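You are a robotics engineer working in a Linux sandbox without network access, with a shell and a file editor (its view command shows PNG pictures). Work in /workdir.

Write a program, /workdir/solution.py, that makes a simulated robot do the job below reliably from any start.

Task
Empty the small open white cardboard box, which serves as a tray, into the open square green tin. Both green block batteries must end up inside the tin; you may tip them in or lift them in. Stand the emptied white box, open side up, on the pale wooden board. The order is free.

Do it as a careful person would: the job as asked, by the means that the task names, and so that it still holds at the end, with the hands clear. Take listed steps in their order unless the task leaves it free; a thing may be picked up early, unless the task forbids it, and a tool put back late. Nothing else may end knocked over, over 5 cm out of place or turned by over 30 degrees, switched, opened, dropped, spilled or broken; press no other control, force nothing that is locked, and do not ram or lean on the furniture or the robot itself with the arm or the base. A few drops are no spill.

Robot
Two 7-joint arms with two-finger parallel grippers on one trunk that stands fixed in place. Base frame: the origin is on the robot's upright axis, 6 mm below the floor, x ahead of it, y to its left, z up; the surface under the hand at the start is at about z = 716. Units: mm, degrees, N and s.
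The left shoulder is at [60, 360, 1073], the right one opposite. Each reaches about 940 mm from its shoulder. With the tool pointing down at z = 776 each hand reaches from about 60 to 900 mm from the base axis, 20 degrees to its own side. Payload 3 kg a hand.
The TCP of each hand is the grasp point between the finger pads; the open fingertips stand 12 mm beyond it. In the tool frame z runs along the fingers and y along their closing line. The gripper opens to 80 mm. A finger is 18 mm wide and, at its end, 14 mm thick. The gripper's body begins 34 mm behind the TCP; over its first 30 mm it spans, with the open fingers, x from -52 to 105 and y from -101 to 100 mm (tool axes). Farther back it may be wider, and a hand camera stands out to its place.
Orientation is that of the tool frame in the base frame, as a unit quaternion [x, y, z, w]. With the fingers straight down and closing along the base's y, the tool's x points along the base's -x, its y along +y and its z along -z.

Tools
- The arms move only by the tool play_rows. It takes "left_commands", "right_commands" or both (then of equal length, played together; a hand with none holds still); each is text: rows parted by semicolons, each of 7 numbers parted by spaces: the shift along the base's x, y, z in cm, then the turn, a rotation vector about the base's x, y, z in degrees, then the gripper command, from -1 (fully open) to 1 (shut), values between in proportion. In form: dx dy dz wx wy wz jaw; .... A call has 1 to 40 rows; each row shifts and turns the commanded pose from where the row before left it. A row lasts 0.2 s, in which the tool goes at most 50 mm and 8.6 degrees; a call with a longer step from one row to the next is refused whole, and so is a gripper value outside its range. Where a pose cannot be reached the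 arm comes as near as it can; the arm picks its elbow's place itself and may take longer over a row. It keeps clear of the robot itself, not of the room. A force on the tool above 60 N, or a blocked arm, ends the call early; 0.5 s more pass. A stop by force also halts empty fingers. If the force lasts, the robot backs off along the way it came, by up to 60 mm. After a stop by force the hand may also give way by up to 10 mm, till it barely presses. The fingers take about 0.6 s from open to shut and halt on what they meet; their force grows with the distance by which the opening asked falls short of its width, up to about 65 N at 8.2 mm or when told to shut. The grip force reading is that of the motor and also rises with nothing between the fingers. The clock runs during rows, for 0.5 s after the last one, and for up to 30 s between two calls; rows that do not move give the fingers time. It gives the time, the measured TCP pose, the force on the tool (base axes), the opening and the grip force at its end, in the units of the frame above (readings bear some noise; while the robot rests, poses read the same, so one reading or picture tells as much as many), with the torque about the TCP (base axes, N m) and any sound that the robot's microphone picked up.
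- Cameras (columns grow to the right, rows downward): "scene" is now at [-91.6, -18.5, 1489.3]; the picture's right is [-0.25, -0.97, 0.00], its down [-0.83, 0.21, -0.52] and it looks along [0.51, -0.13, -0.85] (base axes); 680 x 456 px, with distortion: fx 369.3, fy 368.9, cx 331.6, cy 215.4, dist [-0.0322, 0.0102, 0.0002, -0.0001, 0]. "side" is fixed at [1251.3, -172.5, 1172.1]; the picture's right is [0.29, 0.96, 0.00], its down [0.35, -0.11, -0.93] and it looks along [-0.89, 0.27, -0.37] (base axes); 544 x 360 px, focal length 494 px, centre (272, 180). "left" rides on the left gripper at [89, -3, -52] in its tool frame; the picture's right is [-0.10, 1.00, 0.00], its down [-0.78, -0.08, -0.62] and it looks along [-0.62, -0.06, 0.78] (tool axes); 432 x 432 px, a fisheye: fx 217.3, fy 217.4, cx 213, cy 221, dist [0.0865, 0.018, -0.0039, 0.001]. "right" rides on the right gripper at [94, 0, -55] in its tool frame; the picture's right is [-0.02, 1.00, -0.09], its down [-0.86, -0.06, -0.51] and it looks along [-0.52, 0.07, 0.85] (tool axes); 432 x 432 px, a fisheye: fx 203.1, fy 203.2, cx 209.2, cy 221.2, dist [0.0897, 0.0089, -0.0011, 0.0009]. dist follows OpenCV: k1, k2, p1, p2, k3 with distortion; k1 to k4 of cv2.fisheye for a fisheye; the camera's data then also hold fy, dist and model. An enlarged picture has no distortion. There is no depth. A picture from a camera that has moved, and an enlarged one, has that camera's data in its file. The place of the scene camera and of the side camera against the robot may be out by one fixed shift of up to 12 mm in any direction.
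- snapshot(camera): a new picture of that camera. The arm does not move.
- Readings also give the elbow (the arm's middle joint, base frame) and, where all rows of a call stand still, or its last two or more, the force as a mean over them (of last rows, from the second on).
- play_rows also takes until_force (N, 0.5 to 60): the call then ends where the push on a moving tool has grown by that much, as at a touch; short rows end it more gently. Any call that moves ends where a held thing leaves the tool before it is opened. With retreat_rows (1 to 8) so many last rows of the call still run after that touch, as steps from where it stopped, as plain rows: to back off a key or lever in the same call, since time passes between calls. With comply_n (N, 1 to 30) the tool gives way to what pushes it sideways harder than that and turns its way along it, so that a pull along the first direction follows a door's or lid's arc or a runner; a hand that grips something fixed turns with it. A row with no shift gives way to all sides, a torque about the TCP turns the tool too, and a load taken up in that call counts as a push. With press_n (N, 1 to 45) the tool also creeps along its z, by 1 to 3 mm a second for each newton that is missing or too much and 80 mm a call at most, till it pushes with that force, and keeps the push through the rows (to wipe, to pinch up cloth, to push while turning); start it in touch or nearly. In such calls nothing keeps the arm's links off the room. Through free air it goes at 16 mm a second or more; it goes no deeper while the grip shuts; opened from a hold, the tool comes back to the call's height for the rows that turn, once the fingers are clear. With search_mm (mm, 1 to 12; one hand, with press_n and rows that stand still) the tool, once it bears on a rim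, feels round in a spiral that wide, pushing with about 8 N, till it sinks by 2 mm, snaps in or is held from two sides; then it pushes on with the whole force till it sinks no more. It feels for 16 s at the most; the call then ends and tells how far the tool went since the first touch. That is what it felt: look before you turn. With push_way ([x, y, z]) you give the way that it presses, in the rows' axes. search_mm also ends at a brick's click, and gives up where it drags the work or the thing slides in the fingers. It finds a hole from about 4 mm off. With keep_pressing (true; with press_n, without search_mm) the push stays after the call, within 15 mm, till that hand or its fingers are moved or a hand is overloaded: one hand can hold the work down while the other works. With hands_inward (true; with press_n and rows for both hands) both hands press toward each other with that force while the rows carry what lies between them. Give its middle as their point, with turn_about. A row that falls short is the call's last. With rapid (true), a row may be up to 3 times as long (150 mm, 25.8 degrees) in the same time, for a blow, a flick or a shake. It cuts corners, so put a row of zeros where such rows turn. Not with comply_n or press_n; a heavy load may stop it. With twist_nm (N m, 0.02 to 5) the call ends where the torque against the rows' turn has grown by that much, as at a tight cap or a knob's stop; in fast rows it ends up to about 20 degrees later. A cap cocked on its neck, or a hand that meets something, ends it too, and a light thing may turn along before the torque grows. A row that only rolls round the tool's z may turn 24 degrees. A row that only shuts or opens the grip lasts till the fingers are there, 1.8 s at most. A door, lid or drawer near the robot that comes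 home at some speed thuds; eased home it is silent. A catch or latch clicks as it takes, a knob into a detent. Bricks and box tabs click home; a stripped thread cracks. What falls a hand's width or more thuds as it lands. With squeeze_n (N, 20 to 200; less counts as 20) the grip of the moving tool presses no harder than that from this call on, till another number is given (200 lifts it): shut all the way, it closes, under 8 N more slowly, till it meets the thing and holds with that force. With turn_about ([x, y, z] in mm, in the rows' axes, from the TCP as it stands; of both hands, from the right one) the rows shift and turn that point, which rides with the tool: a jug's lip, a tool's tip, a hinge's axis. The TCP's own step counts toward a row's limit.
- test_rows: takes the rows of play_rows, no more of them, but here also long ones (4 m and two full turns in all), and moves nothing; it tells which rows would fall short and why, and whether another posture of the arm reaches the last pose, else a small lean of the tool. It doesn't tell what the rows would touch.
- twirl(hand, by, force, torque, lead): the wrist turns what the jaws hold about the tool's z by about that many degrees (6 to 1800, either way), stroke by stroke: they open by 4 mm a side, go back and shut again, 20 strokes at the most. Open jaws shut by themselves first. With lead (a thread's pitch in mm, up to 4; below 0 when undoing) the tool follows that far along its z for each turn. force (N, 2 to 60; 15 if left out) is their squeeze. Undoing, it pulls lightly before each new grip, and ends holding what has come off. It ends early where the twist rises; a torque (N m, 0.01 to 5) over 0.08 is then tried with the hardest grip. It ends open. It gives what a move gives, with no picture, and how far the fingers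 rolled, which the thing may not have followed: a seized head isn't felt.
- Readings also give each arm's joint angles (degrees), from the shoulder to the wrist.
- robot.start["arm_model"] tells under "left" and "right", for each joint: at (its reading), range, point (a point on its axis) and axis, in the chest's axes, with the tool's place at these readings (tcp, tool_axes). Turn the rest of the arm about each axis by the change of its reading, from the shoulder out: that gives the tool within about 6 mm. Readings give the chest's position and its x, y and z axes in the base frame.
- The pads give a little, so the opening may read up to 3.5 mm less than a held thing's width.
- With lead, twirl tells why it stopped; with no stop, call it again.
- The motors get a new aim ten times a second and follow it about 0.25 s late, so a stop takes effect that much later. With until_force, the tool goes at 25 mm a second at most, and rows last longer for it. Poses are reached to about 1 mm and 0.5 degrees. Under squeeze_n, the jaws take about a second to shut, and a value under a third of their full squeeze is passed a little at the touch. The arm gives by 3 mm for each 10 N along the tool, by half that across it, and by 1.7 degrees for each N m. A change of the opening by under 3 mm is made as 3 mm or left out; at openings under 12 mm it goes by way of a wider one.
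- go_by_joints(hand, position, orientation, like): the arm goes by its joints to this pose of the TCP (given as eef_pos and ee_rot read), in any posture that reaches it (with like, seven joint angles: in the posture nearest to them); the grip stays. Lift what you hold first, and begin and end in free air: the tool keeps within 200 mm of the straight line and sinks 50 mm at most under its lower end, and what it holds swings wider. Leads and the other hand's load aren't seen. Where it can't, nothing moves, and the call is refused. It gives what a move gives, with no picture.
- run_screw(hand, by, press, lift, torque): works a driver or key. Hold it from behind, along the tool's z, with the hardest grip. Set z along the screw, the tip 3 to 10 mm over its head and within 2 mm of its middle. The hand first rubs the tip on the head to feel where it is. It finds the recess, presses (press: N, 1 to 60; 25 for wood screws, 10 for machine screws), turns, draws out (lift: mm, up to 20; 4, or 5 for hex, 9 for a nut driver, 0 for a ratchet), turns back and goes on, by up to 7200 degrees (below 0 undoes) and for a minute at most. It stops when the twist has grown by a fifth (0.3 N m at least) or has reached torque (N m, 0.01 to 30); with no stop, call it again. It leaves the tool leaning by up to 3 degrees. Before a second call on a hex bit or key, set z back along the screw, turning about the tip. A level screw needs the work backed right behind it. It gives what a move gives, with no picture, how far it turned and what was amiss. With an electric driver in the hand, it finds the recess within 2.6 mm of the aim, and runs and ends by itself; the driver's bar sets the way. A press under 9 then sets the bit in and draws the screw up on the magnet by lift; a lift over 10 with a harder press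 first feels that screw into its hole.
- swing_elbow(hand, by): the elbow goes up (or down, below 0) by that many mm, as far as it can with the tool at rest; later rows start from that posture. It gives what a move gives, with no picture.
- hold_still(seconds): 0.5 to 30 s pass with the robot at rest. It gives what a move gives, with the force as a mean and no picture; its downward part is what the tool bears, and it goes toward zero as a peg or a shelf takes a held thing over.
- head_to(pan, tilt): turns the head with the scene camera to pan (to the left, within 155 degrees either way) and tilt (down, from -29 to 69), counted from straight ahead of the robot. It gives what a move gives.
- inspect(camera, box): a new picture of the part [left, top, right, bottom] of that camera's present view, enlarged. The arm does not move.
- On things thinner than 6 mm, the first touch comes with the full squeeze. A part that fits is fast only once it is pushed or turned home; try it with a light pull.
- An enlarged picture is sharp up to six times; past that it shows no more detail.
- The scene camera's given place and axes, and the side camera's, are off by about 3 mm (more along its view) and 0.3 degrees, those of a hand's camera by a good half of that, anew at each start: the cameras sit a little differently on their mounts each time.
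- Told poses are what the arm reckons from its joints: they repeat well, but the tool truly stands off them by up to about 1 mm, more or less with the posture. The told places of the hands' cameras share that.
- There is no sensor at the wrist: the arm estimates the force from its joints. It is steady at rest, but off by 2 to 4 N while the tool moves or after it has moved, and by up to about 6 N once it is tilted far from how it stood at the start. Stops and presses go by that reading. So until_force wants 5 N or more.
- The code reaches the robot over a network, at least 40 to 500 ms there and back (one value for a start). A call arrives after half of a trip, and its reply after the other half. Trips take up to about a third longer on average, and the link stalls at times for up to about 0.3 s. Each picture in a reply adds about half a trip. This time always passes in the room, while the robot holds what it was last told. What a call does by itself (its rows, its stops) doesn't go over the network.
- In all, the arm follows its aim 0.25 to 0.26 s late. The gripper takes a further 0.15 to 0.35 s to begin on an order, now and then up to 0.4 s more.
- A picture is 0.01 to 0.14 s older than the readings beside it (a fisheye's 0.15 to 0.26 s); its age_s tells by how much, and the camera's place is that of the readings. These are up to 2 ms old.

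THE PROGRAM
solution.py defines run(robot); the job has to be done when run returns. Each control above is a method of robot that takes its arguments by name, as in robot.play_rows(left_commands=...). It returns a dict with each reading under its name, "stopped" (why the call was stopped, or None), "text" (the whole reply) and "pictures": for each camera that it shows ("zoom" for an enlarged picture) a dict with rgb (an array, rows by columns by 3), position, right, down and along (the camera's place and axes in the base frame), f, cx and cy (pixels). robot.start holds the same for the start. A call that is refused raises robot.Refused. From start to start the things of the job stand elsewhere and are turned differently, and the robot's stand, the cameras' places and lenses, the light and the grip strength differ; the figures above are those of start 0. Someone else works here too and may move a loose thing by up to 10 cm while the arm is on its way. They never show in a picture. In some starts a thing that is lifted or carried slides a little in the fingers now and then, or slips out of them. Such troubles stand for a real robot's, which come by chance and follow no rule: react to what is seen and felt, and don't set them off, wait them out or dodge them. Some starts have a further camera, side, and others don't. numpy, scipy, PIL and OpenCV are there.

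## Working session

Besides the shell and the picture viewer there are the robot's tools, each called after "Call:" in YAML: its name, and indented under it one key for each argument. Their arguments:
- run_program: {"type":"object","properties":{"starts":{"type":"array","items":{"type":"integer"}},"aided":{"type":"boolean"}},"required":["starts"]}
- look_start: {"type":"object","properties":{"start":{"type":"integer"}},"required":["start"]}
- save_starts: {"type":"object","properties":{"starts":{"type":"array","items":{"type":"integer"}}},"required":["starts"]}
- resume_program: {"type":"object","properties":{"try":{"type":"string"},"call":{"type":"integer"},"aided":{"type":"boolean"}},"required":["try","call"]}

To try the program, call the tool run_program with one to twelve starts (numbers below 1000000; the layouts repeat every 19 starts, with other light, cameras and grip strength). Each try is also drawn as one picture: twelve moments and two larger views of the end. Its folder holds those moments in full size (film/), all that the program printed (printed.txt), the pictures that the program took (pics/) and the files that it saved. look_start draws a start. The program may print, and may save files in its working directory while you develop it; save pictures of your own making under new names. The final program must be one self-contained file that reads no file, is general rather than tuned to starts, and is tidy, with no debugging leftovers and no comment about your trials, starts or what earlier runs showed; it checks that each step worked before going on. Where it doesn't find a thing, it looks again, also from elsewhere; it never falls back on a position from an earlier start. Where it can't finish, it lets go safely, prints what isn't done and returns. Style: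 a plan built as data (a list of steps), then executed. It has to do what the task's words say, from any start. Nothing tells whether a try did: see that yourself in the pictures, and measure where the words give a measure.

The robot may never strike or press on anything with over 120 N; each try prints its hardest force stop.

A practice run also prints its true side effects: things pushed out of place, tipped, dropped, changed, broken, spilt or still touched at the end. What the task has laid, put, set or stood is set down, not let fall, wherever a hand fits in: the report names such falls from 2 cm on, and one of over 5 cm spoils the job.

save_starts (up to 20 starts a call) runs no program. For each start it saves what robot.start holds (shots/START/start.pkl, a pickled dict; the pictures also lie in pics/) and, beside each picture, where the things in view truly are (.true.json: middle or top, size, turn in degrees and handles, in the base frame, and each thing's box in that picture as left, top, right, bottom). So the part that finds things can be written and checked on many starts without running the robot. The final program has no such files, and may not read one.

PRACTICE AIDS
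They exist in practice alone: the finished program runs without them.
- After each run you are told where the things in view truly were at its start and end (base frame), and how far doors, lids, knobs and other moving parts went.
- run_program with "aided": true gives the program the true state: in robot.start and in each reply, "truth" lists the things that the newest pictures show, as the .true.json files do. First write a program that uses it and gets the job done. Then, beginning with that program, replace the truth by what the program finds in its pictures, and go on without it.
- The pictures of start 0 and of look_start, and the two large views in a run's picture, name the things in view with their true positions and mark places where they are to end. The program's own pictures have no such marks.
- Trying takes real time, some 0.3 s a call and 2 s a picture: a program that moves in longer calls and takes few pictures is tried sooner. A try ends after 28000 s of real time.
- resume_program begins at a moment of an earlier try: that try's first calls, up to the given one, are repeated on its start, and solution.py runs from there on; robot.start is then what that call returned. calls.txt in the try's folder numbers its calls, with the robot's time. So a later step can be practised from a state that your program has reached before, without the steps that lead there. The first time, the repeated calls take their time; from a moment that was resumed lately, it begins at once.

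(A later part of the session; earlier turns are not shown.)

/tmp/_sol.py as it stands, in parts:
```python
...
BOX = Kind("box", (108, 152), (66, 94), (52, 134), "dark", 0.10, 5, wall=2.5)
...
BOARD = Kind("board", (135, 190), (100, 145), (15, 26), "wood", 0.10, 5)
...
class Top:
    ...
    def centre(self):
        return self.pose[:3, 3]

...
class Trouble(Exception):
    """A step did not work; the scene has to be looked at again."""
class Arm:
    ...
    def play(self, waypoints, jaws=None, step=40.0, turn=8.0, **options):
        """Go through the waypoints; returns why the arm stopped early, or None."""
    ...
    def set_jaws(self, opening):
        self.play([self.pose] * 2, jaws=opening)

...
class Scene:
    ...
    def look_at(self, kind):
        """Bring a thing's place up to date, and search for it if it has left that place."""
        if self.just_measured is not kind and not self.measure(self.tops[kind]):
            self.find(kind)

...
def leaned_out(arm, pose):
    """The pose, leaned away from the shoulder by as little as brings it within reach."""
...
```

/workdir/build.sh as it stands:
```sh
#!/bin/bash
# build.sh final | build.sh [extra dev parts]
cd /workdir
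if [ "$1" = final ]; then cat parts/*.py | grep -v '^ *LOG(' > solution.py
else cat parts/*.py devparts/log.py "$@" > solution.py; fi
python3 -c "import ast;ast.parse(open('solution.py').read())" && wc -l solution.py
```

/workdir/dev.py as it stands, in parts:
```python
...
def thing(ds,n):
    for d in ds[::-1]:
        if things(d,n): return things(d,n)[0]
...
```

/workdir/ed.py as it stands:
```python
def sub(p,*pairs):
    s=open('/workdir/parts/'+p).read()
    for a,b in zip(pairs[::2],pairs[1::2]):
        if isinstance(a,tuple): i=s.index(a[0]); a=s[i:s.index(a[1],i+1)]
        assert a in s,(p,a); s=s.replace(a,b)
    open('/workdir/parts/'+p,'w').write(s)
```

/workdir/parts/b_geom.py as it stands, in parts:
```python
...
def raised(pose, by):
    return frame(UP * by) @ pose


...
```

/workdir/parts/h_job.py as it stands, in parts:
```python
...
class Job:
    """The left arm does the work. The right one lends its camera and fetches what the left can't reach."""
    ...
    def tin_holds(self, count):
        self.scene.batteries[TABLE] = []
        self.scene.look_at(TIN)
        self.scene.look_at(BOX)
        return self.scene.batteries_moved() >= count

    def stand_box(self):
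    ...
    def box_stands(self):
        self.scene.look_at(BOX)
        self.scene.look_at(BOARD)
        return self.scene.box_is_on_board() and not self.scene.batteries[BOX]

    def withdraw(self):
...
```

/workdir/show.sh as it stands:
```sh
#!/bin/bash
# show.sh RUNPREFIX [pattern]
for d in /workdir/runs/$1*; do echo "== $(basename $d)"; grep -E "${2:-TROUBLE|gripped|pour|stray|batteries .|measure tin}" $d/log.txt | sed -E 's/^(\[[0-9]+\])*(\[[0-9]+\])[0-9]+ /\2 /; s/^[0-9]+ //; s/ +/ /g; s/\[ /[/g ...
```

Call:
run_program:
  starts: [18,2,6,8,11,14]

```text
start 18: the program ran to its end; ended at 418 s after 252 calls; force stops 0; side effects: none; picture: runs/016_start18/film.png
truly, at the start (base frame, mm): block battery middle [803.0, 10.0, 750.0], turned -142.0 degrees; biscuit tin middle [629.0, -78.0, 747.0], turned -166.0 degrees; block battery middle [761.0, -23.0, 750.0], turned -142.0 degrees; inner box middle [782.0, -7.0, 753.0], turned -142.0 degrees; pine board top top [444.0, -277.0, 742.0], turned -59.0 degrees; pine board middle [444.0, -277.0, 733.0], turned -59.0 degrees; glass plate middle [680.0, -280.0, 727.0], turned -149.0 degrees; sound meter hold button middle [823.0, -233.0, 749.0], slid to -0.0 (shut 0.0, open 1.0); sound meter power button middle [821.0, -210.0, 749.0], slid to -0.0 (shut 0.0, open 1.0)
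truly, at the end (base frame, mm): block battery middle [602.0, -116.0, 750.0], turned -143.0 degrees; biscuit tin middle [623.0, -94.0, 747.0], turned -171.0 degrees; block battery middle [644.0, -85.0, 740.0], turned -70.0 degrees; inner box middle [442.0, -273.0, 772.0], turned -149.0 degrees; pine board top top [445.0, -278.0, 742.0], turned -59.0 degrees
truly, parts that move: sound meter hold button slides from 0 (shut) to 1 (open) mm: -0 at the start, -0 to -0 on the way, -0 at the end; sound meter power button slides from 0 (shut) to 1 (open) mm: -0 at the start, -0 to -0 on the way, -0 at the end; music player minus button slides from 0 (shut) to 1 (open) mm: -0 at the start, -0 to -0 on the way, -0 at the end; music player plus button slides from 0 (shut) to 1 (open) mm: -0 at the start, -0 to -0 on the way, -0 at the end; music player play button slides from 0 (shut) to 1 (open) mm: -0 at the start, -0 to -0 on the way, -0 at the end; black speaker card slot slides from 0 (shut) to 0 (open) mm: 0 at the start, 0 to 0 on the way, 0 at the end; black speaker power switch slides from 0 (shut) to 4 (open) mm: 3.8 at the start, 3.8 to 3.8 on the way, 3.8 at the end
trouble: TEST slip of the battery
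trouble: TEST slip of the battery
trouble: TEST slip of the box
trouble: TEST slip of the box

start 2: the program ran to its end; ended at 356 s after 273 calls; force stops 0; side effects: none; picture: runs/016_start2/film.png
truly, at the start (base frame, mm): block battery middle [807.0, 170.0, 733.0], turned -130.0 degrees; biscuit tin middle [554.0, -6.0, 732.0], turned -31.0 degrees; block battery middle [773.0, 129.0, 733.0], turned -130.0 degrees; inner box middle [790.0, 149.0, 736.0], turned -130.0 degrees; pine board top top [537.0, -200.0, 725.0], turned -35.0 degrees; pine board middle [537.0, -200.0, 716.0], turned -35.0 degrees; glass plate middle [771.0, -134.0, 711.0], turned -140.0 degrees; biscuit tin lid middle [912.0, -271.0, 713.0], turned -71.0 degrees; granite tile middle [776.0, -427.0, 714.0], turned -118.0 degrees; sound meter middle [938.0, -25.0, 719.0], turned -62.0 degrees
truly, at the end (base frame, mm): block battery middle [531.0, -38.0, 719.0], turned -129.0 degrees; biscuit tin middle [555.0, -7.0, 732.0], turned -31.0 degrees; block battery middle [555.0, -4.0, 719.0], turned -159.0 degrees; inner box middle [536.0, -201.0, 755.0], turned -125.0 degrees; pine board top top [537.0, -200.0, 725.0], turned -35.0 degrees; speaker carton middle [495.0, -809.0, 942.0], turned -125.0 degrees
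truly, parts that move: sound meter power button slides from 0 (shut) to 1 (open) mm: -0 at the start, -0 to -0 on the way, -0 at the end; sound meter hold button slides from 0 (shut) to 1 (open) mm: -0 at the start, -0 to -0 on the way, -0 at the end; music player minus button slides from 0 (shut) to 1 (open) mm: -0 at the start, -0 to -0 on the way, -0 at the end
trouble: TEST slip of the battery
trouble: TEST slip of the battery
trouble: TEST slip of the box
trouble: the box seems to have moved
trouble: TEST slip of the box

start 6: the program ran to its end; ended at 303 s after 209 calls; force stops 0; side effects: none; picture: runs/016_start6/film.png
truly, at the start (base frame, mm): block battery middle [849.0, 133.0, 769.0], turned -134.0 degrees; biscuit tin middle [729.0, -55.0, 769.0], turned -139.0 degrees; block battery middle [811.0, 94.0, 769.0], turned -134.0 degrees; inner box middle [830.0, 113.0, 773.0], turned -134.0 degrees; pine board top top [541.0, -227.0, 761.0], turned -54.0 degrees; pine board middle [541.0, -227.0, 752.0], turned -54.0 degrees; glass plate middle [805.0, -201.0, 746.0], turned -138.0 degrees
truly, at the end (base frame, mm): block battery middle [713.0, -68.0, 770.0], turned -135.0 degrees; biscuit tin middle [729.0, -55.0, 769.0], turned -139.0 degrees; block battery middle [744.0, -42.0, 770.0], turned 155.0 degrees; inner box middle [540.0, -227.0, 792.0], turned -144.0 degrees; pine board top top [541.0, -227.0, 761.0], turned -54.0 degrees
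truly, parts that move: sound meter hold button slides from 0 (shut) to 1 (open) mm: -0 at the start, -0 to -0 on the way, -0 at the end; sound meter power button slides from 0 (shut) to 1 (open) mm: -0 at the start, -0 to -0 on the way, -0 at the end; music player minus button slides from 0 (shut) to 1 (open) mm: -0 at the start, -0 to -0 on the way, -0 at the end; music player plus button slides from 0 (shut) to 1 (open) mm: -0 at the start, -0 to -0 on the way, -0 at the end; music player play button slides from 0 (shut) to 1 (open) mm: -0 at the start, -0 to -0 on the way, -0 at the end
trouble: TEST slip of the battery
trouble: TEST slip of the box
trouble: the box seems to have moved
trouble: TEST slip of the box

start 8: the program ran to its end; ended at 284 s after 199 calls; force stops 0; side effects: none; picture: runs/016_start8/film.png
truly, at the start (base frame, mm): block battery middle [753.0, 156.0, 733.0], turned -135.0 degrees; biscuit tin middle [588.0, 7.0, 731.0], turned -95.0 degrees; block battery middle [716.0, 119.0, 733.0], turned -135.0 degrees; inner box middle [734.0, 137.0, 736.0], turned -135.0 degrees; pine board top top [435.0, -191.0, 725.0], turned -45.0 degrees; spray bottle trigger middle [796.0, -517.0, 915.0], turned to -0.0 degrees (shut 0.0, open 20.0); glass plate middle [655.0, -171.0, 710.0], turned -168.0 degrees; pine board middle [435.0, -191.0, 715.0], turned -45.0 degrees; granite tile middle [651.0, -447.0, 713.0], turned -159.0 degrees; biscuit tin lid middle [812.0, -301.0, 713.0], turned -128.0 degrees; sound meter hold button middle [804.0, -61.0, 732.0], slid to -0.0 (shut 0.0, open 1.0); sound meter middle [818.0, -87.0, 719.0], turned -172.0 degrees; sound meter power button middle [826.0, -58.0, 732.0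], slid to -0.0 (shut 0.0, open 1.0)
truly, at the end (base frame, mm): block battery middle [565.0, 10.0, 733.0], turned -135.0 degrees; biscuit tin middle [588.0, 7.0, 731.0], turned -95.0 degrees; block battery middle [610.0, -18.0, 733.0], turned -135.0 degrees; inner box middle [432.0, -190.0, 754.0], turned -135.0 degrees; pine board top top [435.0, -191.0, 725.0], turned -45.0 degrees; speaker carton middle [359.0, -794.0, 937.0], turned -130.0 degrees
truly, parts that move: spray bottle trigger turns from 0 (shut) to 20 (open) degrees: -0 at the start, -0 to -0 on the way, -0 at the end; sound meter hold button slides from 0 (shut) to 1 (open) mm: -0 at the start, -0 to -0 on the way, -0 at the end; sound meter power button slides from 0 (shut) to 1 (open) mm: -0 at the start, -0 to -0 on the way, -0 at the end; music player minus button slides from 0 (shut) to 1 (open) mm: -0 at the start, -0 to -0 on the way, -0 at the end; music player plus button slides from 0 (shut) to 1 (open) mm: -0 at the start, -0 to -0 on the way, -0 at the end
trouble: TEST slip of the battery
trouble: TEST slip of the box
trouble: TEST slip of the box

start 11: the program ran to its end; ended at 226 s after 184 calls; force stops 0; side effects: none; picture: runs/016_start11/film.png
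truly, at the start (base frame, mm): block battery middle [792.0, 65.0, 732.0], turned -140.0 degrees; biscuit tin middle [693.0, -82.0, 730.0], turned -52.0 degrees; block battery middle [752.0, 31.0, 732.0], turned -140.0 degrees; inner box middle [772.0, 48.0, 735.0], turned -140.0 degrees; pine board top top [469.0, -241.0, 724.0], turned -45.0 degrees; pine board middle [469.0, -241.0, 715.0], turned -45.0 degrees; glass plate middle [693.0, -266.0, 710.0], turned -148.0 degrees; sound meter hold button middle [841.0, -221.0, 731.0], slid to -0.0 (shut 0.0, open 1.0); sound meter power button middle [849.0, -200.0, 731.0], slid to -0.0 (shut 0.0, open 1.0); biscuit tin lid middle [810.0, -383.0, 712.0], turned -147.0 degrees
truly, at the end (base frame, mm): block battery middle [695.0, -37.0, 718.0], turned 61.0 degrees; biscuit tin middle [696.0, -79.0, 730.0], turned -52.0 degrees; block battery middle [677.0, -94.0, 732.0], turned -138.0 degrees; inner box middle [469.0, -241.0, 754.0], turned -134.0 degrees; pine board top top [469.0, -241.0, 724.0], turned -45.0 degrees; speaker carton middle [317.0, -845.0, 936.0], turned -135.0 degrees
truly, parts that move: sound meter hold button slides from 0 (shut) to 1 (open) mm: -0 at the start, -0 to -0 on the way, -0 at the end; sound meter power button slides from 0 (shut) to 1 (open) mm: -0 at the start, -0 to -0 on the way, -0 at the end
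trouble: TEST slip of the battery
trouble: TEST slip of the battery

start 14: the program ran to its end; ended at 515 s after 295 calls; force stops 0; side effects: none; picture: runs/016_start14/film.png
truly, at the start (base frame, mm): block battery middle [823.0, 191.0, 851.0], turned -130.0 degrees; biscuit tin middle [646.0, -72.0, 850.0], turned 53.0 degrees; block battery middle [785.0, 144.0, 851.0], turned -130.0 degrees; inner box middle [804.0, 168.0, 855.0], turned -130.0 degrees; pine board top top [515.0, -225.0, 842.0], turned -34.0 degrees; pine board middle [515.0, -225.0, 832.0], turned -34.0 degrees; glass plate middle [793.0, -217.0, 825.0], turned -120.0 degrees
truly, at the end (base frame, mm): block battery middle [629.0, -56.0, 835.0], turned 32.0 degrees; biscuit tin middle [647.0, -73.0, 850.0], turned 53.0 degrees; block battery middle [651.0, -103.0, 851.0], turned -129.0 degrees; inner box middle [515.0, -225.0, 876.0], turned -124.0 degrees; pine board top top [515.0, -225.0, 842.0], turned -34.0 degrees
truly, parts that move: sound meter power button slides from 0 (shut) to 2 (open) mm: -0 at the start, -0 to -0 on the way, -0 at the end; sound meter hold button slides from 0 (shut) to 2 (open) mm: -0 at the start, -0 to -0 on the way, -0 at the end; music player minus button slides from 0 (shut) to 2 (open) mm: -0 at the start, -0 to -0 on the way, -0 at the end; black speaker card slot slides from 0 (shut) to 0 (open) mm: 0 at the start, 0 to 0 on the way, 0 at the end; music player plus button slides from 0 (shut) to 2 (open) mm: -0 at the start, -0 to -0 on the way, -0 at the end; music player play button slides from 0 (shut) to 2 (open) mm: -0 at the start, -0 to -0 on the way, -0 at the end
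trouble: TEST slip of the battery
trouble: TEST slip of the battery
trouble: the jaws missed the battery
trouble: stopped in row 4 (left hand): the held thing left the tool
trouble: TEST slip of the box
trouble: TEST slip of the box
```

```bash
cd /workdir && cp -r parts backup/parts_v4; ./show.sh 016_start1[48] 'TROUBLE|measure box|parked|route|batteries .|gripped' 130; ./show.sh 016_start[26] 'TROUBLE|measure box|now <box' 100 | tail -32
```

```text
== 016_start14
parked [-189.0, -466.1, 1256.1] [15.4, -68.8, -26.2, 138.2, -10.9, 92.9, -44.8] [291.4 -469.3 1264.5]
[12] measure box <box [806 168 887] y50 [139 86] 0.96>
batteries 0.92<S [825 191 869] y50 [29 19] 0.94>
batteries 0.89<S [787 145 869] y50 [29 19] 0.93>
gripped 18.70 19.22 14 [0. 0. -7.] -129.59 [11.6 -9.6 0. ] 68.25
route [787. 145. 951.] [634. -89. 951.]
TROUBLE TEST slip of the battery battery [-38.5 -58.4 128.7]
batteries 0.27<S [656 -149 873] y136 [27 18] 0.27>
[19] measure box <box [806 169 887] y50 [139 86] 0.95>
batteries 0.91<S [825 192 869] y51 [29 19] 0.94>
batteries 0.87<S [778 133 870] y50 [29 19] 0.91>
gripped 18.70 18.91 14 [0. -0. -7.] -129.48 [11.6 -9.5 0. ] 46.56
route [825. 192. 951.] [634. -89. 951.]
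TROUBLE TEST slip of the battery battery [-109.2 -160.1 128.4]
[26] measure box <box [807 170 887] y51 [139 86] 0.95>
batteries 0.89<S [779 134 870] y51 [29 19] 0.92>
gripped 17.80 19.07 14 [0. 0. -2.1] -129.31 [0. 0. 0.] 53.05
route [779. 133. 957.] [652. -103. 957.]
batteries 0.87<S [652 -102 870] y51 [29 20] 0.90>
[34] measure box <box [807 170 887] y51 [139 86] 0.94>
[41] batteries 0.94<F [753 80 836] y74 [48 28] 0.97>
gripped 0.00 27.95 14 [0. 0. -0.5] -105.81 [14.4 -4.1 0. ] 51.29
TROUBLE the jaws missed the battery
batteries 0.87<S [652 -102 871] y51 [29 19] 0.89>
[48] measure box <box [807 170 887] y51 [139 86] 0.93>
[55] batteries 0.92<F [683 108 836] y74 [48 28] 0.97>
gripped 28.40 28.07 14 [-0. 0. -1.1] -106.23 [9.6 -2.8 0. ] 129.64
route [683. 109. 917.] [629. -57. 917.]
TROUBLE stopped in row 4 (left hand): the held thing left the tool battery [0.2 -0.3 73.9]
batteries 0.88<S [652 -102 870] y51 [29 19] 0.91>
[62] measure box <box [806 170 887] y51 [139 86] 0.91>
[69] batteries 0.90<F [682 103 836] y77 [48 28] 0.97>
gripped 28.40 28.02 14 [0. 0. -1.4] -102.93 [9.7 -2.2 0. ] 126.28
route [683. 103. 917.] [630. -57. 917.]
batteries 0.90<F [631 -57 840] y123 [48 28] 0.92>
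batteries 0.89<S [652 -102 870] y51 [29 19] 0.91>
[77] measure box <box [806 170 887] y51 [139 86] 0.93>
gripped 3.20 2.50 18 [0. 41.7 -12. ] -129.10 [15.5 -12.6 0. ] 102.40
route [774. 196. 924.] [798. -41. 924.] [658. -232. 924.] [483. -201. 924.]
TROUBLE TEST slip of the box box [16.7 -166.8 88.8]
[81] measure box <box [822 72 887] y48 [139 86] 0.93>
[87] measure box <box [822 71 887] y48 [139 86] 0.95>
gripped 3.20 2.50 18 [0. 41.7 -12. ] -132.24 [14.8 -13.4 0. ] 54.62
route [792. 99. 924.] [819. -70. 924.] [650. -234. 924.] [482. -202. 924.]
TROUBLE TEST slip of the box box [-165.4 -327.3 88.5]
[91] measure box <box [723 -236 896] y53 [139 86] 0.92>
[97] measure box <box [723 -236 896] y53 [139 86] 0.91>
gripped 3.20 2.50 18 [68.4 0. -12. ] -216.99 [-18. -24. 0.] 8.56
route [764. -182. 923.] [744. -200. 923.] [554. -188. 923.] [555. -168. 923.]
[103] measure box <box [517 -225 908] y56 [139 86] 0.92>
== 016_start18
parked [-208.0, -406.0, 1254.0] [2.1, -69.3, -25.7, 151.9, -7.8, 83.5, -54.9] [291.2 -469.7 1184.7]
[12] measure box <box [782 -7 787] y38 [124 77] 0.96>
batteries 0.90<S [802 10 772] y38 [26 17] 0.94>
batteries 0.89<S [760 -23 772] y38 [26 17] 0.93>
gripped 15.60 16.88 14 [0. -0. -0.4] -142.05 [6.1 -7.9 0. ] 14.60
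route [760. -23. 851.] [611. -105. 851.]
TROUBLE TEST slip of the battery battery [-127.2 -70.9 119.3]
[19] measure box <box [782 -6 787] y38 [124 77] 0.95>
batteries 0.90<S [803 10 771] y38 [26 17] 0.93>
gripped 15.60 17.04 14 [0. 0. 2.4] -142.25 [12.2 -15.8 0. ] 5.80
route [803. 11. 853.] [599. -111. 853.]
batteries 0.81<S [599 -112 771] y37 [26 17] 0.87>
[27] measure box <box [782 -6 787] y38 [124 77] 0.94>
[34] batteries 0.88<E [693 -30 751] y113 [43 16] 0.97>
gripped 45.50 42.70 14 [-0. -0. -6.9] -157.23 [1.9 -4.6 0. ] 61.16
route [694. -30. 811.] [641. -83. 811.]
TROUBLE TEST slip of the battery battery [-35.7 -35.3 108.2]
batteries 0.80<S [599 -112 772] y37 [26 17] 0.85>
[41] measure box <box [782 -6 788] y38 [124 77] 0.94>
[48] batteries 0.90<E [695 -39 751] y112 [42 16] 0.97>
gripped 45.20 42.48 14 [0. 0. -6.7] -157.51 [1.9 -4.6 0. ] 54.59
route [695. -39. 812.] [640. -83. 812.]
batteries 0.89<E [642 -84 754] y128 [43 16] 0.93>
batteries 0.81<S [601 -116 771] y37 [26 17] 0.84>
[56] measure box <box [782 -6 788] y38 [124 77] 0.95>
gripped 2.90 2.50 18 [0. 37.1 -12. ] -141.88 [12.3 -15.7 0. ] 49.30
route [759. 23. 825.] [758. -132. 825.] [636. -229. 825.] [424. -246. 825.]
TROUBLE TEST slip of the box box [-0.2 -110.6 89.4]
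[60] measure box <box [787 -59 787] y33 [124 77] 0.93>
[66] measure box <box [787 -59 788] y33 [124 77] 0.95>
gripped 2.90 2.50 18 [0. 37.1 -12. ] -146.82 [10.9 -16.7 0. ] 21.45
route [767. -29. 825.] [777. -117. 825.] [582. -241. 825.] [425. -245. 825.]
TROUBLE TEST slip of the box box [-48.2 -125. 88.1]
[70] measure box <box [791 -157 835] y35 t12 [124 77] 0.36>
[77] measure box <box [791 -137 798] y31 t23 [124 77] 0.93>
[83] measure box <box [792 -137 798] y31 t23 [124 77] 0.91>
gripped 2.90 2.50 18 [0.1 41.8 -10.8] -144.98 [-8.7 -28.8 0. ] 22.29
route [774. -109. 826.] [688. -162. 826.] [614. -190. 826.] [422. -242. 826.]
[89] measure box <box [441 -273 806] y31 [124 77] 0.92>
TROUBLE the box seems to have moved
[77] measure box <box [677 -66 771] y52 [122 76] 0.73>
[83] measure box <box [681 -60 770] y52 [122 76] 0.92>
[84] now <box [681 -60 770] y52 [122 76] 0.97> [-0. 0.5 0. ]
TROUBLE TEST slip of the box box [-16.8 -44.2 89.6]
[87] measure box <box [681 -66 770] y52 [122 76] 0.93>
[93] measure box <box [681 -67 769] y52 [122 76] 0.92>
[94] now <box [681 -66 769] y52 [122 76] 0.94> [0. 1.2 0. ]
[99] measure box <box [537 -200 789] y55 [122 76] 0.91>
== 016_start6
[12] measure box <box [828 114 802] y46 [126 78] 0.95>
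[13] now <box [828 111 802] y46 [126 78] 0.91> [0.1 -2.2 0. ]
TROUBLE TEST slip of the battery battery [-12.1 -20. 119.2]
[19] measure box <box [827 113 803] y45 [126 78] 0.95>
[20] now <box [827 113 803] y45 [126 78] 0.91> [0.8 -0.2 0. ]
[27] measure box <box [826 114 802] y46 [126 78] 0.94>
[28] now <box [830 113 802] y46 [126 78] 0.63> [4.4 -1.2 0. ]
[35] measure box <box [824 112 803] y46 [126 78] 0.94>
[36] now <box [824 111 803] y46 [126 78] 0.97> [0.5 -0.2 0. ]
TROUBLE TEST slip of the box box [-30.8 -38.5 112.9]
[39] measure box <box [822 114 802] y46 [126 78] 0.88>
[45] measure box <box [823 114 802] y46 [126 78] 0.93>
[46] now <box [822 113 802] y46 [126 78] 0.10> [-0.6 -1.7 0. ]
TROUBLE the box seems to have moved
[49] measure box <box [831 180 803] y47 [126 78] 0.93>
[55] measure box <box [831 181 803] y47 [126 78] 0.94>
[56] now <box [832 180 803] y47 [126 78] 0.97> [0.6 -0.6 0. ]
TROUBLE TEST slip of the box box [-157.9 -221.7 112.9]
[59] measure box <box [701 0 856] y50 [126 78] 0.94>
[65] measure box <box [701 0 856] y50 [126 78] 0.89>
[66] now <box [702 -1 856] y50 [126 78] 0.96> [0.6 -1.2 0. ]
[71] measure box <box [538 -227 822] y36 [126 78] 0.88>
```

View /workdir/runs/016_start18/film.png

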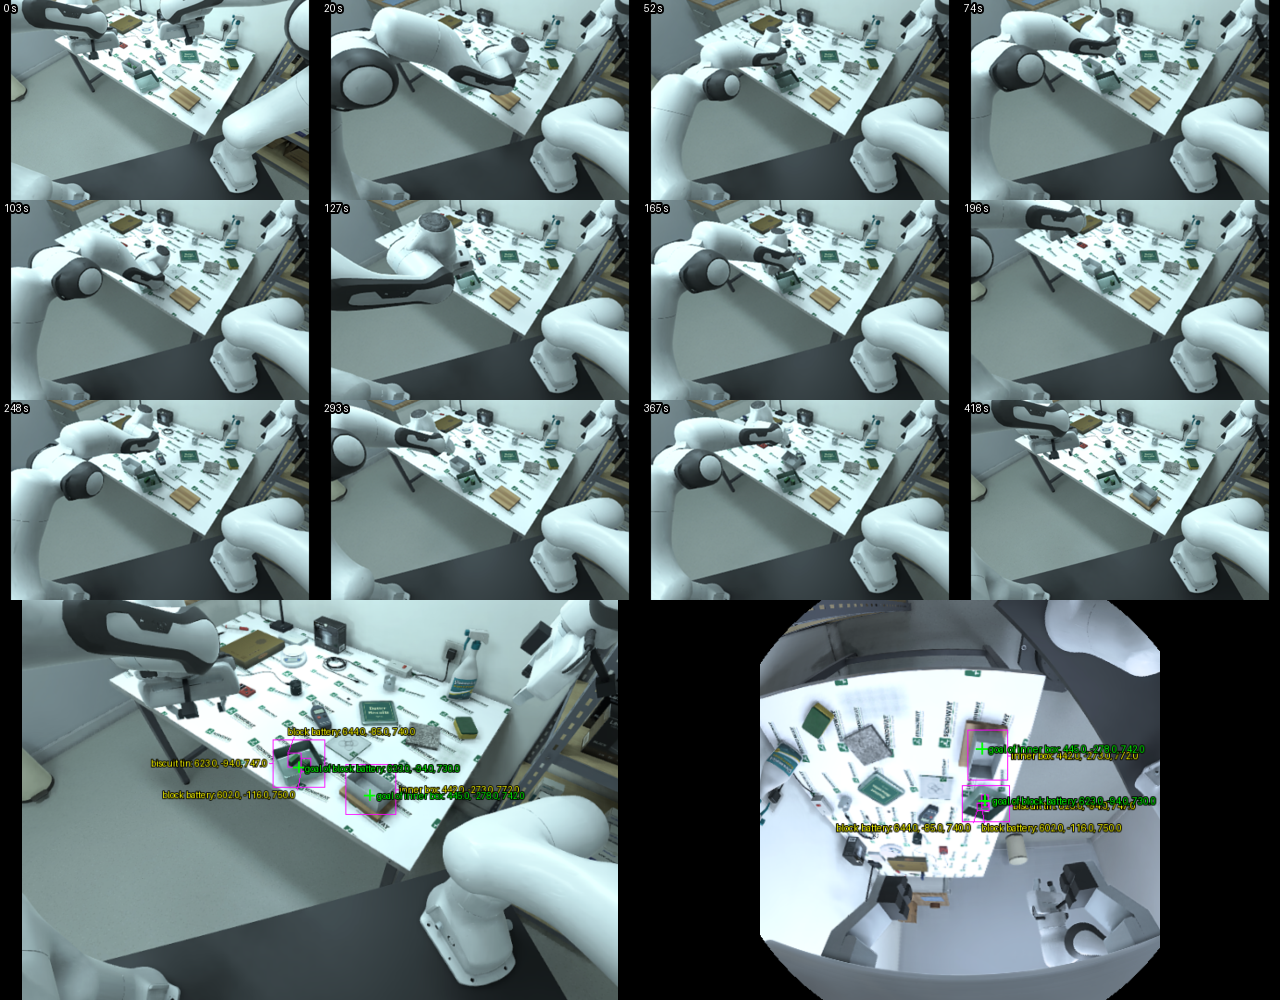

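```bash
cd /workdir && python3 - <<'E'
from ed import sub
sub('h_job.py','''        self.scene.look_at(BOX)
        self.scene.look_at(BOARD)
''','''        self.scene.look_at(BOARD)
        self.scene.look_at(BOX)
''')
E
cat > devparts/right.py <<'E'


# ---- development only: things are dropped beyond the tin, and the left arm is barred from fetching them
_todo = {"battery": 1, "box": 1}
_deliver, _route = Job.deliver, route
def route(scene, grip, *a, **k):
    if scene.arm.name == "left" and grip.thing.centre[1] < -70: return None
    return _route(scene, grip, *a, **k)
def _dropping(self, target, place):
    name = self.grip.thing.kind.name
    if not _todo[name]: return _deliver(self, target, place)
    _todo[name] -= 1
    arm = self.arm; up = raised(arm.pose, 85); there = up.copy()
    there[:2, 3] = self.scene.tin.centre[:2] + ((100, -110) if name == "battery" else (80, -85))
    there = leaned_out(arm, raised(there, -55))
    arm.play([up, raised(there, 55), there]); arm.set_jaws(self.grip.width + 14); arm.play([raised(arm.pose, 40)]); arm.set_jaws(0)
    raise Trouble("TEST drop of the " + name)
Job.deliver = _dropping
E
./build.sh devparts/right.py
```

```text
1181 solution.py
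```

Call:
run_program:
  starts: [18,9,15,7]

```text
start 18: the program ran to its end; ended at 336 s after 184 calls; force stops 0; side effects: none; picture: runs/017_start18/film.png
truly, at the start (base frame, mm): block battery middle [803.0, 10.0, 750.0], turned -142.0 degrees; biscuit tin middle [629.0, -78.0, 747.0], turned -166.0 degrees; block battery middle [761.0, -23.0, 750.0], turned -142.0 degrees; inner box middle [782.0, -7.0, 753.0], turned -142.0 degrees; pine board top top [444.0, -277.0, 742.0], turned -59.0 degrees; pine board middle [444.0, -277.0, 733.0], turned -59.0 degrees; glass plate middle [680.0, -280.0, 727.0], turned -149.0 degrees; sound meter hold button middle [823.0, -233.0, 749.0], slid to -0.0 (shut 0.0, open 1.0); sound meter power button middle [821.0, -210.0, 749.0], slid to -0.0 (shut 0.0, open 1.0)
truly, at the end (base frame, mm): block battery middle [612.0, -106.0, 750.0], turned -142.0 degrees; biscuit tin middle [630.0, -79.0, 747.0], turned -166.0 degrees; block battery middle [652.0, -75.0, 735.0], turned 119.0 degrees; inner box middle [442.0, -274.0, 772.0], turned -149.0 degrees; pine board top top [445.0, -277.0, 742.0], turned -59.0 degrees
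truly, parts that move: sound meter hold button slides from 0 (shut) to 1 (open) mm: -0 at the start, -0 to -0 on the way, -0 at the end; sound meter power button slides from 0 (shut) to 1 (open) mm: -0 at the start, -0 to -0 on the way, -0 at the end; music player minus button slides from 0 (shut) to 1 (open) mm: -0 at the start, -0 to -0 on the way, -0 at the end; music player plus button slides from 0 (shut) to 1 (open) mm: -0 at the start, -0 to -0 on the way, -0 at the end
trouble: TEST drop of the battery
trouble: TEST drop of the box

start 9: the program ran to its end; ended at 341 s after 170 calls; force stops 0; side effects: none; picture: runs/017_start9/film.png
truly, at the start (base frame, mm): block battery middle [852.0, 80.0, 839.0], turned -140.0 degrees; biscuit tin middle [542.0, -62.0, 835.0], turned -144.0 degrees; block battery middle [806.0, 42.0, 839.0], turned -140.0 degrees; inner box middle [829.0, 61.0, 843.0], turned -140.0 degrees; pine board top top [467.0, -285.0, 830.0], turned -68.0 degrees; glass plate middle [699.0, -287.0, 813.0], turned -161.0 degrees; pine board middle [467.0, -285.0, 820.0], turned -68.0 degrees; biscuit tin lid middle [874.0, -438.0, 816.0], turned -122.0 degrees; sound meter middle [989.0, -207.0, 823.0], turned -95.0 degrees
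truly, at the end (base frame, mm): block battery middle [524.0, -73.0, 839.0], turned -140.0 degrees; biscuit tin middle [543.0, -62.0, 835.0], turned -144.0 degrees; block battery middle [562.0, -48.0, 839.0], turned -83.0 degrees; inner box middle [466.0, -282.0, 864.0], turned -158.0 degrees; pine board top top [467.0, -285.0, 830.0], turned -68.0 degrees
truly, parts that move: sound meter power button slides from 0 (shut) to 1 (open) mm: -0 at the start, -0 to -0 on the way, -0 at the end; sound meter hold button slides from 0 (shut) to 1 (open) mm: -0 at the start, -0 to -0 on the way, -0 at the end; music player minus button slides from 0 (shut) to 1 (open) mm: -0 at the start, -0 to -0 on the way, -0 at the end; music player plus button slides from 0 (shut) to 1 (open) mm: -0 at the start, -0 to -0 on the way, -0 at the end; music player play button slides from 0 (shut) to 1 (open) mm: -0 at the start, -0 to -0 on the way, -0 at the end
trouble: TEST drop of the battery
trouble: TEST drop of the box

start 15: the program ran to its end; ended at 297 s after 170 calls; force stops 0; side effects: none; picture: runs/017_start15/film.png
truly, at the start (base frame, mm): block battery middle [784.0, 70.0, 726.0], turned -141.0 degrees; biscuit tin middle [628.0, -51.0, 725.0], turned 172.0 degrees; block battery middle [744.0, 37.0, 726.0], turned -141.0 degrees; inner box middle [764.0, 53.0, 729.0], turned -141.0 degrees; pine board top top [454.0, -233.0, 718.0], turned -33.0 degrees; glass plate middle [635.0, -255.0, 703.0], turned -147.0 degrees; pine board middle [454.0, -233.0, 709.0], turned -33.0 degrees; granite tile middle [659.0, -446.0, 707.0], turned -142.0 degrees; biscuit tin lid middle [796.0, -368.0, 706.0], turned -156.0 degrees; spray bottle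 trigger middle [729.0, -614.0, 895.0], turned to -0.0 degrees (shut 0.0, open 20.0); sound meter middle [885.0, -133.0, 712.0], turned -100.0 degrees
truly, at the end (base frame, mm): block battery middle [631.0, -31.0, 726.0], turned -141.0 degrees; biscuit tin middle [628.0, -51.0, 725.0], turned 172.0 degrees; block battery middle [626.0, -69.0, 712.0], turned 94.0 degrees; inner box middle [454.0, -233.0, 748.0], turned -123.0 degrees; pine board top top [454.0, -233.0, 718.0], turned -33.0 degrees; speaker carton middle [288.0, -823.0, 936.0], turned -136.0 degrees
truly, parts that move: spray bottle trigger turns from 0 (shut) to 20 (open) degrees: -0 at the start, -0 to -0 on the way, -0 at the end; sound meter power button slides from 0 (shut) to 1 (open) mm: -0 at the start, -0 to -0 on the way, -0 at the end; sound meter hold button slides from 0 (shut) to 1 (open) mm: -0 at the start, -0 to -0 on the way, -0 at the end; music player minus button slides from 0 (shut) to 1 (open) mm: -0 at the start, -0 to -0 on the way, -0 at the end; music player plus button slides from 0 (shut) to 1 (open) mm: -0 at the start, -0 to -0 on the way, -0 at the end; music player play button slides from 0 (shut) to 1 (open) mm: -0 at the start, -0 to -0 on the way, -0 at the end
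trouble: TEST drop of the battery
trouble: TEST drop of the box

start 7: the program ran to its end; ended at 369 s after 212 calls; force stops 0; side effects: none; picture: runs/017_start7/film.png
truly, at the start (base frame, mm): block battery middle [756.0, 152.0, 728.0], turned -132.0 degrees; biscuit tin middle [581.0, -45.0, 728.0], turned -136.0 degrees; block battery middle [721.0, 113.0, 728.0], turned -132.0 degrees; inner box middle [739.0, 132.0, 731.0], turned -132.0 degrees; pine board top top [459.0, -186.0, 721.0], turned -37.0 degrees; glass plate middle [714.0, -160.0, 706.0], turned -128.0 degrees; pine board middle [459.0, -186.0, 711.0], turned -37.0 degrees; biscuit tin lid middle [842.0, -294.0, 709.0], turned -165.0 degrees; granite tile middle [710.0, -446.0, 709.0], turned -143.0 degrees; sound meter hold button middle [883.0, -122.0, 727.0], slid to -0.0 (shut 0.0, open 1.0); sound meter power button middle [899.0, -106.0, 727.0], slid to -0.0 (shut 0.0, open 1.0); sound meter middle [910.0, -133.0, 715.0], turned -136.0 degrees; spray bottle trigger middle [891.0, -557.0, 906.0], turned to -0.0 degrees (shut 0.0, open 20.0)
truly, at the end (base frame, mm): block battery middle [566.0, -58.0, 729.0], turned -131.0 degrees; biscuit tin middle [583.0, -44.0, 728.0], turned -135.0 degrees; block battery middle [597.0, -29.0, 714.0], turned -77.0 degrees; inner box middle [458.0, -186.0, 750.0], turned -128.0 degrees; pine board top top [459.0, -186.0, 721.0], turned -37.0 degrees; speaker carton middle [404.0, -807.0, 938.0], turned -127.0 degrees; speaker carton middle [426.0, -842.0, 1333.0], turned -132.0 degrees
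truly, parts that move: sound meter hold button slides from 0 (shut) to 1 (open) mm: -0 at the start, -0 to -0 on the way, -0 at the end; sound meter power button slides from 0 (shut) to 1 (open) mm: -0 at the start, -0 to -0 on the way, -0 at the end; spray bottle trigger turns from 0 (shut) to 20 (open) degrees: -0 at the start, -0 to -0 on the way, -0 at the end; music player minus button slides from 0 (shut) to 1 (open) mm: -0 at the start, -0 to -0 on the way, -0 at the end; music player plus button slides from 0 (shut) to 1 (open) mm: -0 at the start, -0 to -0 on the way, -0 at the end; music player play button slides from 0 (shut) to 1 (open) mm: -0 at the start, -0 to -0 on the way, -0 at the end
trouble: TEST drop of the battery
trouble: the tin seems to have moved
trouble: TEST drop of the box
```

```bash
cd /workdir; ./show.sh 017 'TROUBLE|parked|now|measure tin' 120 | grep -v "measure tin" | cut -c1-110; ./show.sh 017_start7 'measure tin|TROUBLE|gripped'
```

```text
== 017_start15
parked [-213.1, -377.9, 1252.1] [-3.9, -69.8, -25.9, 160.0, -7.1, 77.5, -59.9] [290.4 -468.3 1134.2]
[13] now <box [766 55 763] y39 [122 75] 0.81> [-0.6 0.9 0. ]
TROUBLE TEST drop of the battery battery [-15.8 -197.9 69.9]
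[20] now <box [768 57 763] y39 [122 75] 0.67> [2.3 2.8 0. ]
[21] now <tin [630 -49 753] y81 [121 121] 0.73> [0.7 0.9 0. ]
parked [-191.1, 316.9, 1278.0] [-15.6, -65.0, -18.0, 159.8, 2.3, 76.8, -70.2] [291.3 471.4 1134.2]
[35] now <F [758 -119 718] y35 [42 24] 0.76> [-0.5 -1.8 0. ]
[36] now <tin [631 -52 754] y83 [121 121] 0.56> [0.8 -1.9 0. ]
parked [-221.1, -433.0, 1222.0] [5.9, -75.0, -32.2, 159.5, -15.6, 79.7, -51.2] [289.3 -469.1 1133.8]
[43] now <box [766 54 763] y39 [122 75] 0.96> [0. -0.7 0. ]
TROUBLE TEST drop of the box box [-31.9 -218.2 70.5]
parked [-116.1, 199.1, 1296.1] [-42.1, -61.6, 1.2, 159.0, 21.2, 81.7, -89.3] [290.9 470.1 1134.5]
[50] now <box [735 -167 762] y36 [122 75] 0.78> [-3.4 -0. 0. ]
parked [-219.1, -478.2, 1193.9] [13.6, -79.8, -36.3, 158.8, -22.2, 82.4, -44.3] [290.7 -469.8 1134.8]
== 017_start18
parked [-208.0, -406.0, 1254.0] [2.1, -69.3, -25.7, 151.9, -7.8, 83.5, -54.9] [291.2 -469.7 1184.7]
[13] now <box [782 -6 787] y38 [124 77] 0.90> [0.2 -0.1 0. ]
TROUBLE TEST drop of the battery battery [-32.9 -165.4 70.3]
[20] now <box [781 -7 787] y38 [124 77] 0.91> [-0.1 -0.5 0. ]
[21] now <tin [628 -78 773] y14 [131 131] 0.96> [-0.1 0.7 0. ]
parked [-171.9, 289.9, 1291.8] [-21.0, -62.1, -12.7, 152.2, 8.1, 83.5, -72.9] [290.6 470.3 1182.8]
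[35] now <F [760 -154 742] y44 [43 25] 0.95> [0.5 -2.8 0. ]
[36] now <tin [629 -80 773] y14 [131 131] 0.76> [0.4 0.5 0. ]
parked [-210.0, -463.1, 1224.9] [12.5, -74.5, -30.9, 151.5, -15.3, 85.5, -46.3] [291.5 -470.1 1184.2]
[43] now <box [782 -7 787] y39 [124 77] 0.98> [0.8 -0.6 0. ]
TROUBLE TEST drop of the box box [-49.6 -187.8 69.3]
parked [-189.1, 550.0, 1167.0] [-151.6, 85.0, 143.8, 150.3, -26.9, 91.8, -32.6] [291.2 471.6 1184.2]
[57] now <box [727 -180 799] y36 t23 [124 77] 0.80> [0.7 -1.1 0.5]
parked [-211.0, -431.8, 1239.9] [6.8, -71.9, -28.3, 151.9, -11.2, 84.2, -50.8] [290.4 -469.8 1183.6]
== 017_start7
parked [-208.9, -367.0, 1258.1] [-5.7, -68.6, -24.2, 158.6, -4.9, 78.6, -61.4] [289.2 -469.7 1143. ]
[13] now <box [740 134 763] y48 [122 75] 0.94> [-0.2 1.1 0. ]
TROUBLE TEST drop of the battery battery [-39.7 -266.9 70.1]
[20] now <box [740 135 762] y48 [122 75] 0.80> [0.6 1.2 0. ]
[21] now <tin [581 -43 755] y44 [122 122] 0.92> [-0.1 0.3 0. ]
parked [-184.8, 303.1, 1281.1] [-18.2, -64.3, -15.8, 158.5, 5.0, 78.3, -71.6] [290.4 469.9 1143.9]
[35] now <F [715 -173 725] y148 [42 24] 0.83> [0.7 -0.6 0. ]
[36] now <tin [581 -41 754] y44 [122 122] 0.45> [-1.2 3.4 0. ]
TROUBLE the tin seems to have moved battery [-118.9 144.7 70.6]
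parked [-208.9, -368.9, 1257.1] [-5.4, -68.7, -24.7, 158.6, -5.2, 78.0, -61.5] [291. -470.8 1143. ]
parked [-100.0, 182.9, 1296.0] [-46.5, -61.5, 3.9, 157.4, 23.8, 84.5, -91.6] [290.3 469. 1143.3]
[50] now <F [716 -171 724] y148 [42 25] 0.85> [0.7 1.9 0. ]
parked [-203.9, -344.0, 1264.1] [-10.1, -67.6, -21.6, 158.8, -1.6, 78.2, -65.2] [288.4 -470.2 1143.7]
[57] now <box [739 134 762] y48 [122 75] 0.97> [0. 0.3 0. ]
TROUBLE TEST drop of the box box [-49.5 -285.7 70. ]
parked [-103.0, 188.1, 1298.0] [-45.4, -61.1, 3.4, 157.3, 22.9, 83.9, -91.2] [291.4 470. 1142.9]
[64] now <box [688 -154 769] y48 [122 75] 0.82> [-2.1 -1.8 0. ]
parked [-211.2, -376.0, 1255.1] [-4.1, -69.2, -25.3, 158.6, -6.1, 78.5, -60.2] [290.4 -469.4 1142.3]
== 017_start9
parked [-188.1, -396.9, 1282.1] [1.5, -63.6, -21.5, 139.3, -2.7, 90.9, -55.8] [291.2 -470. 1260.2]
[13] now <box [829 62 876] y40 [139 86] 0.92> [-0.5 0.3 0. ]
TROUBLE TEST drop of the battery battery [-163.5 -212.5 70.1]
[20] now <box [829 62 876] y40 [139 86] 0.87> [-0.2 0.3 0. ]
[21] now <tin [542 -61 860] y36 [133 133] 0.94> [0.3 0.1 0. ]
parked [-179.9, 516.0, 1230.0] [25.0, -73.9, -29.0, 138.4, -17.0, 94.9, -37.0] [290.7 469.2 1260.8]
[35] now <S [641 -168 854] y37 [29 19] 0.89> [-1.5 -0.6 0. ]
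[36] now <tin [543 -62 860] y36 [133 133] 0.71> [0.6 -0.3 0. ]
parked [-166.0, -313.2, 1304.2] [-16.4, -59.1, -13.2, 139.4, 7.3, 91.7, -68.4] [289. -469.8 1259.1]
[43] now <box [829 62 876] y41 [139 86] 0.94> [-0.3 -0. 0. ]
TROUBLE TEST drop of the box box [-180.2 -240. 70.2]
parked [-192.0, 462.0, 1254.0] [14.3, -69.2, -26.2, 139.3, -10.6, 92.3, -45.6] [289.4 469.5 1259.2]
[50] now <box [646 -174 880] y39 t4 [139 86] 0.97> [-0.3 -0.2 0. ]
parked [-173.0, -329.1, 1299.9] [-12.7, -60.1, -14.9, 139.7, 5.2, 91.0, -65.7] [289.6 -469.7 1259.2]
== 017_start7
[9] measure tin <tin [582 -44 755] y44 [122 122] 0.95>
gripped 15.50 16.56 14 [0. 0. -2.3] -132.63 [0. 0. 0.] 89.12
TROUBLE TEST drop of the battery battery [-39.7 -266.9 70.1]
[16] measure tin <tin [581 -43 755] y44 [122 122] 0.94>
gripped 15.50 16.72 14 [0. 0. -2.2] -131.69 [0. 0. 0.] 69.08
[24] measure tin <tin [583 -44 754] y44 [122 122] 0.93>
gripped 23.80 24.49 14 [-0. -0. -6.6] 148.01 [0. 0. 0.] 108.52
TROUBLE the tin seems to have moved battery [-118.9 144.7 70.6]
[39] measure tin <tin [583 -44 755] y44 [122 122] 0.95>
gripped 23.80 24.52 14 [0. -0. -5.8] 147.83 [0. 0. 0.] 107.56
[53] measure tin <tin [583 -43 754] y45 [122 122] 0.94>
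gripped 2.80 2.50 18 [0. 36.4 -12. ] -132.27 [14.8 -13.5 0. ] 134.56
TROUBLE TEST drop of the box box [-49.5 -285.7 70. ]
gripped 2.80 2.50 18 [-0. 36.4 -12. ] 47.63 [-14.8 13.5 0. ] 85.27
```

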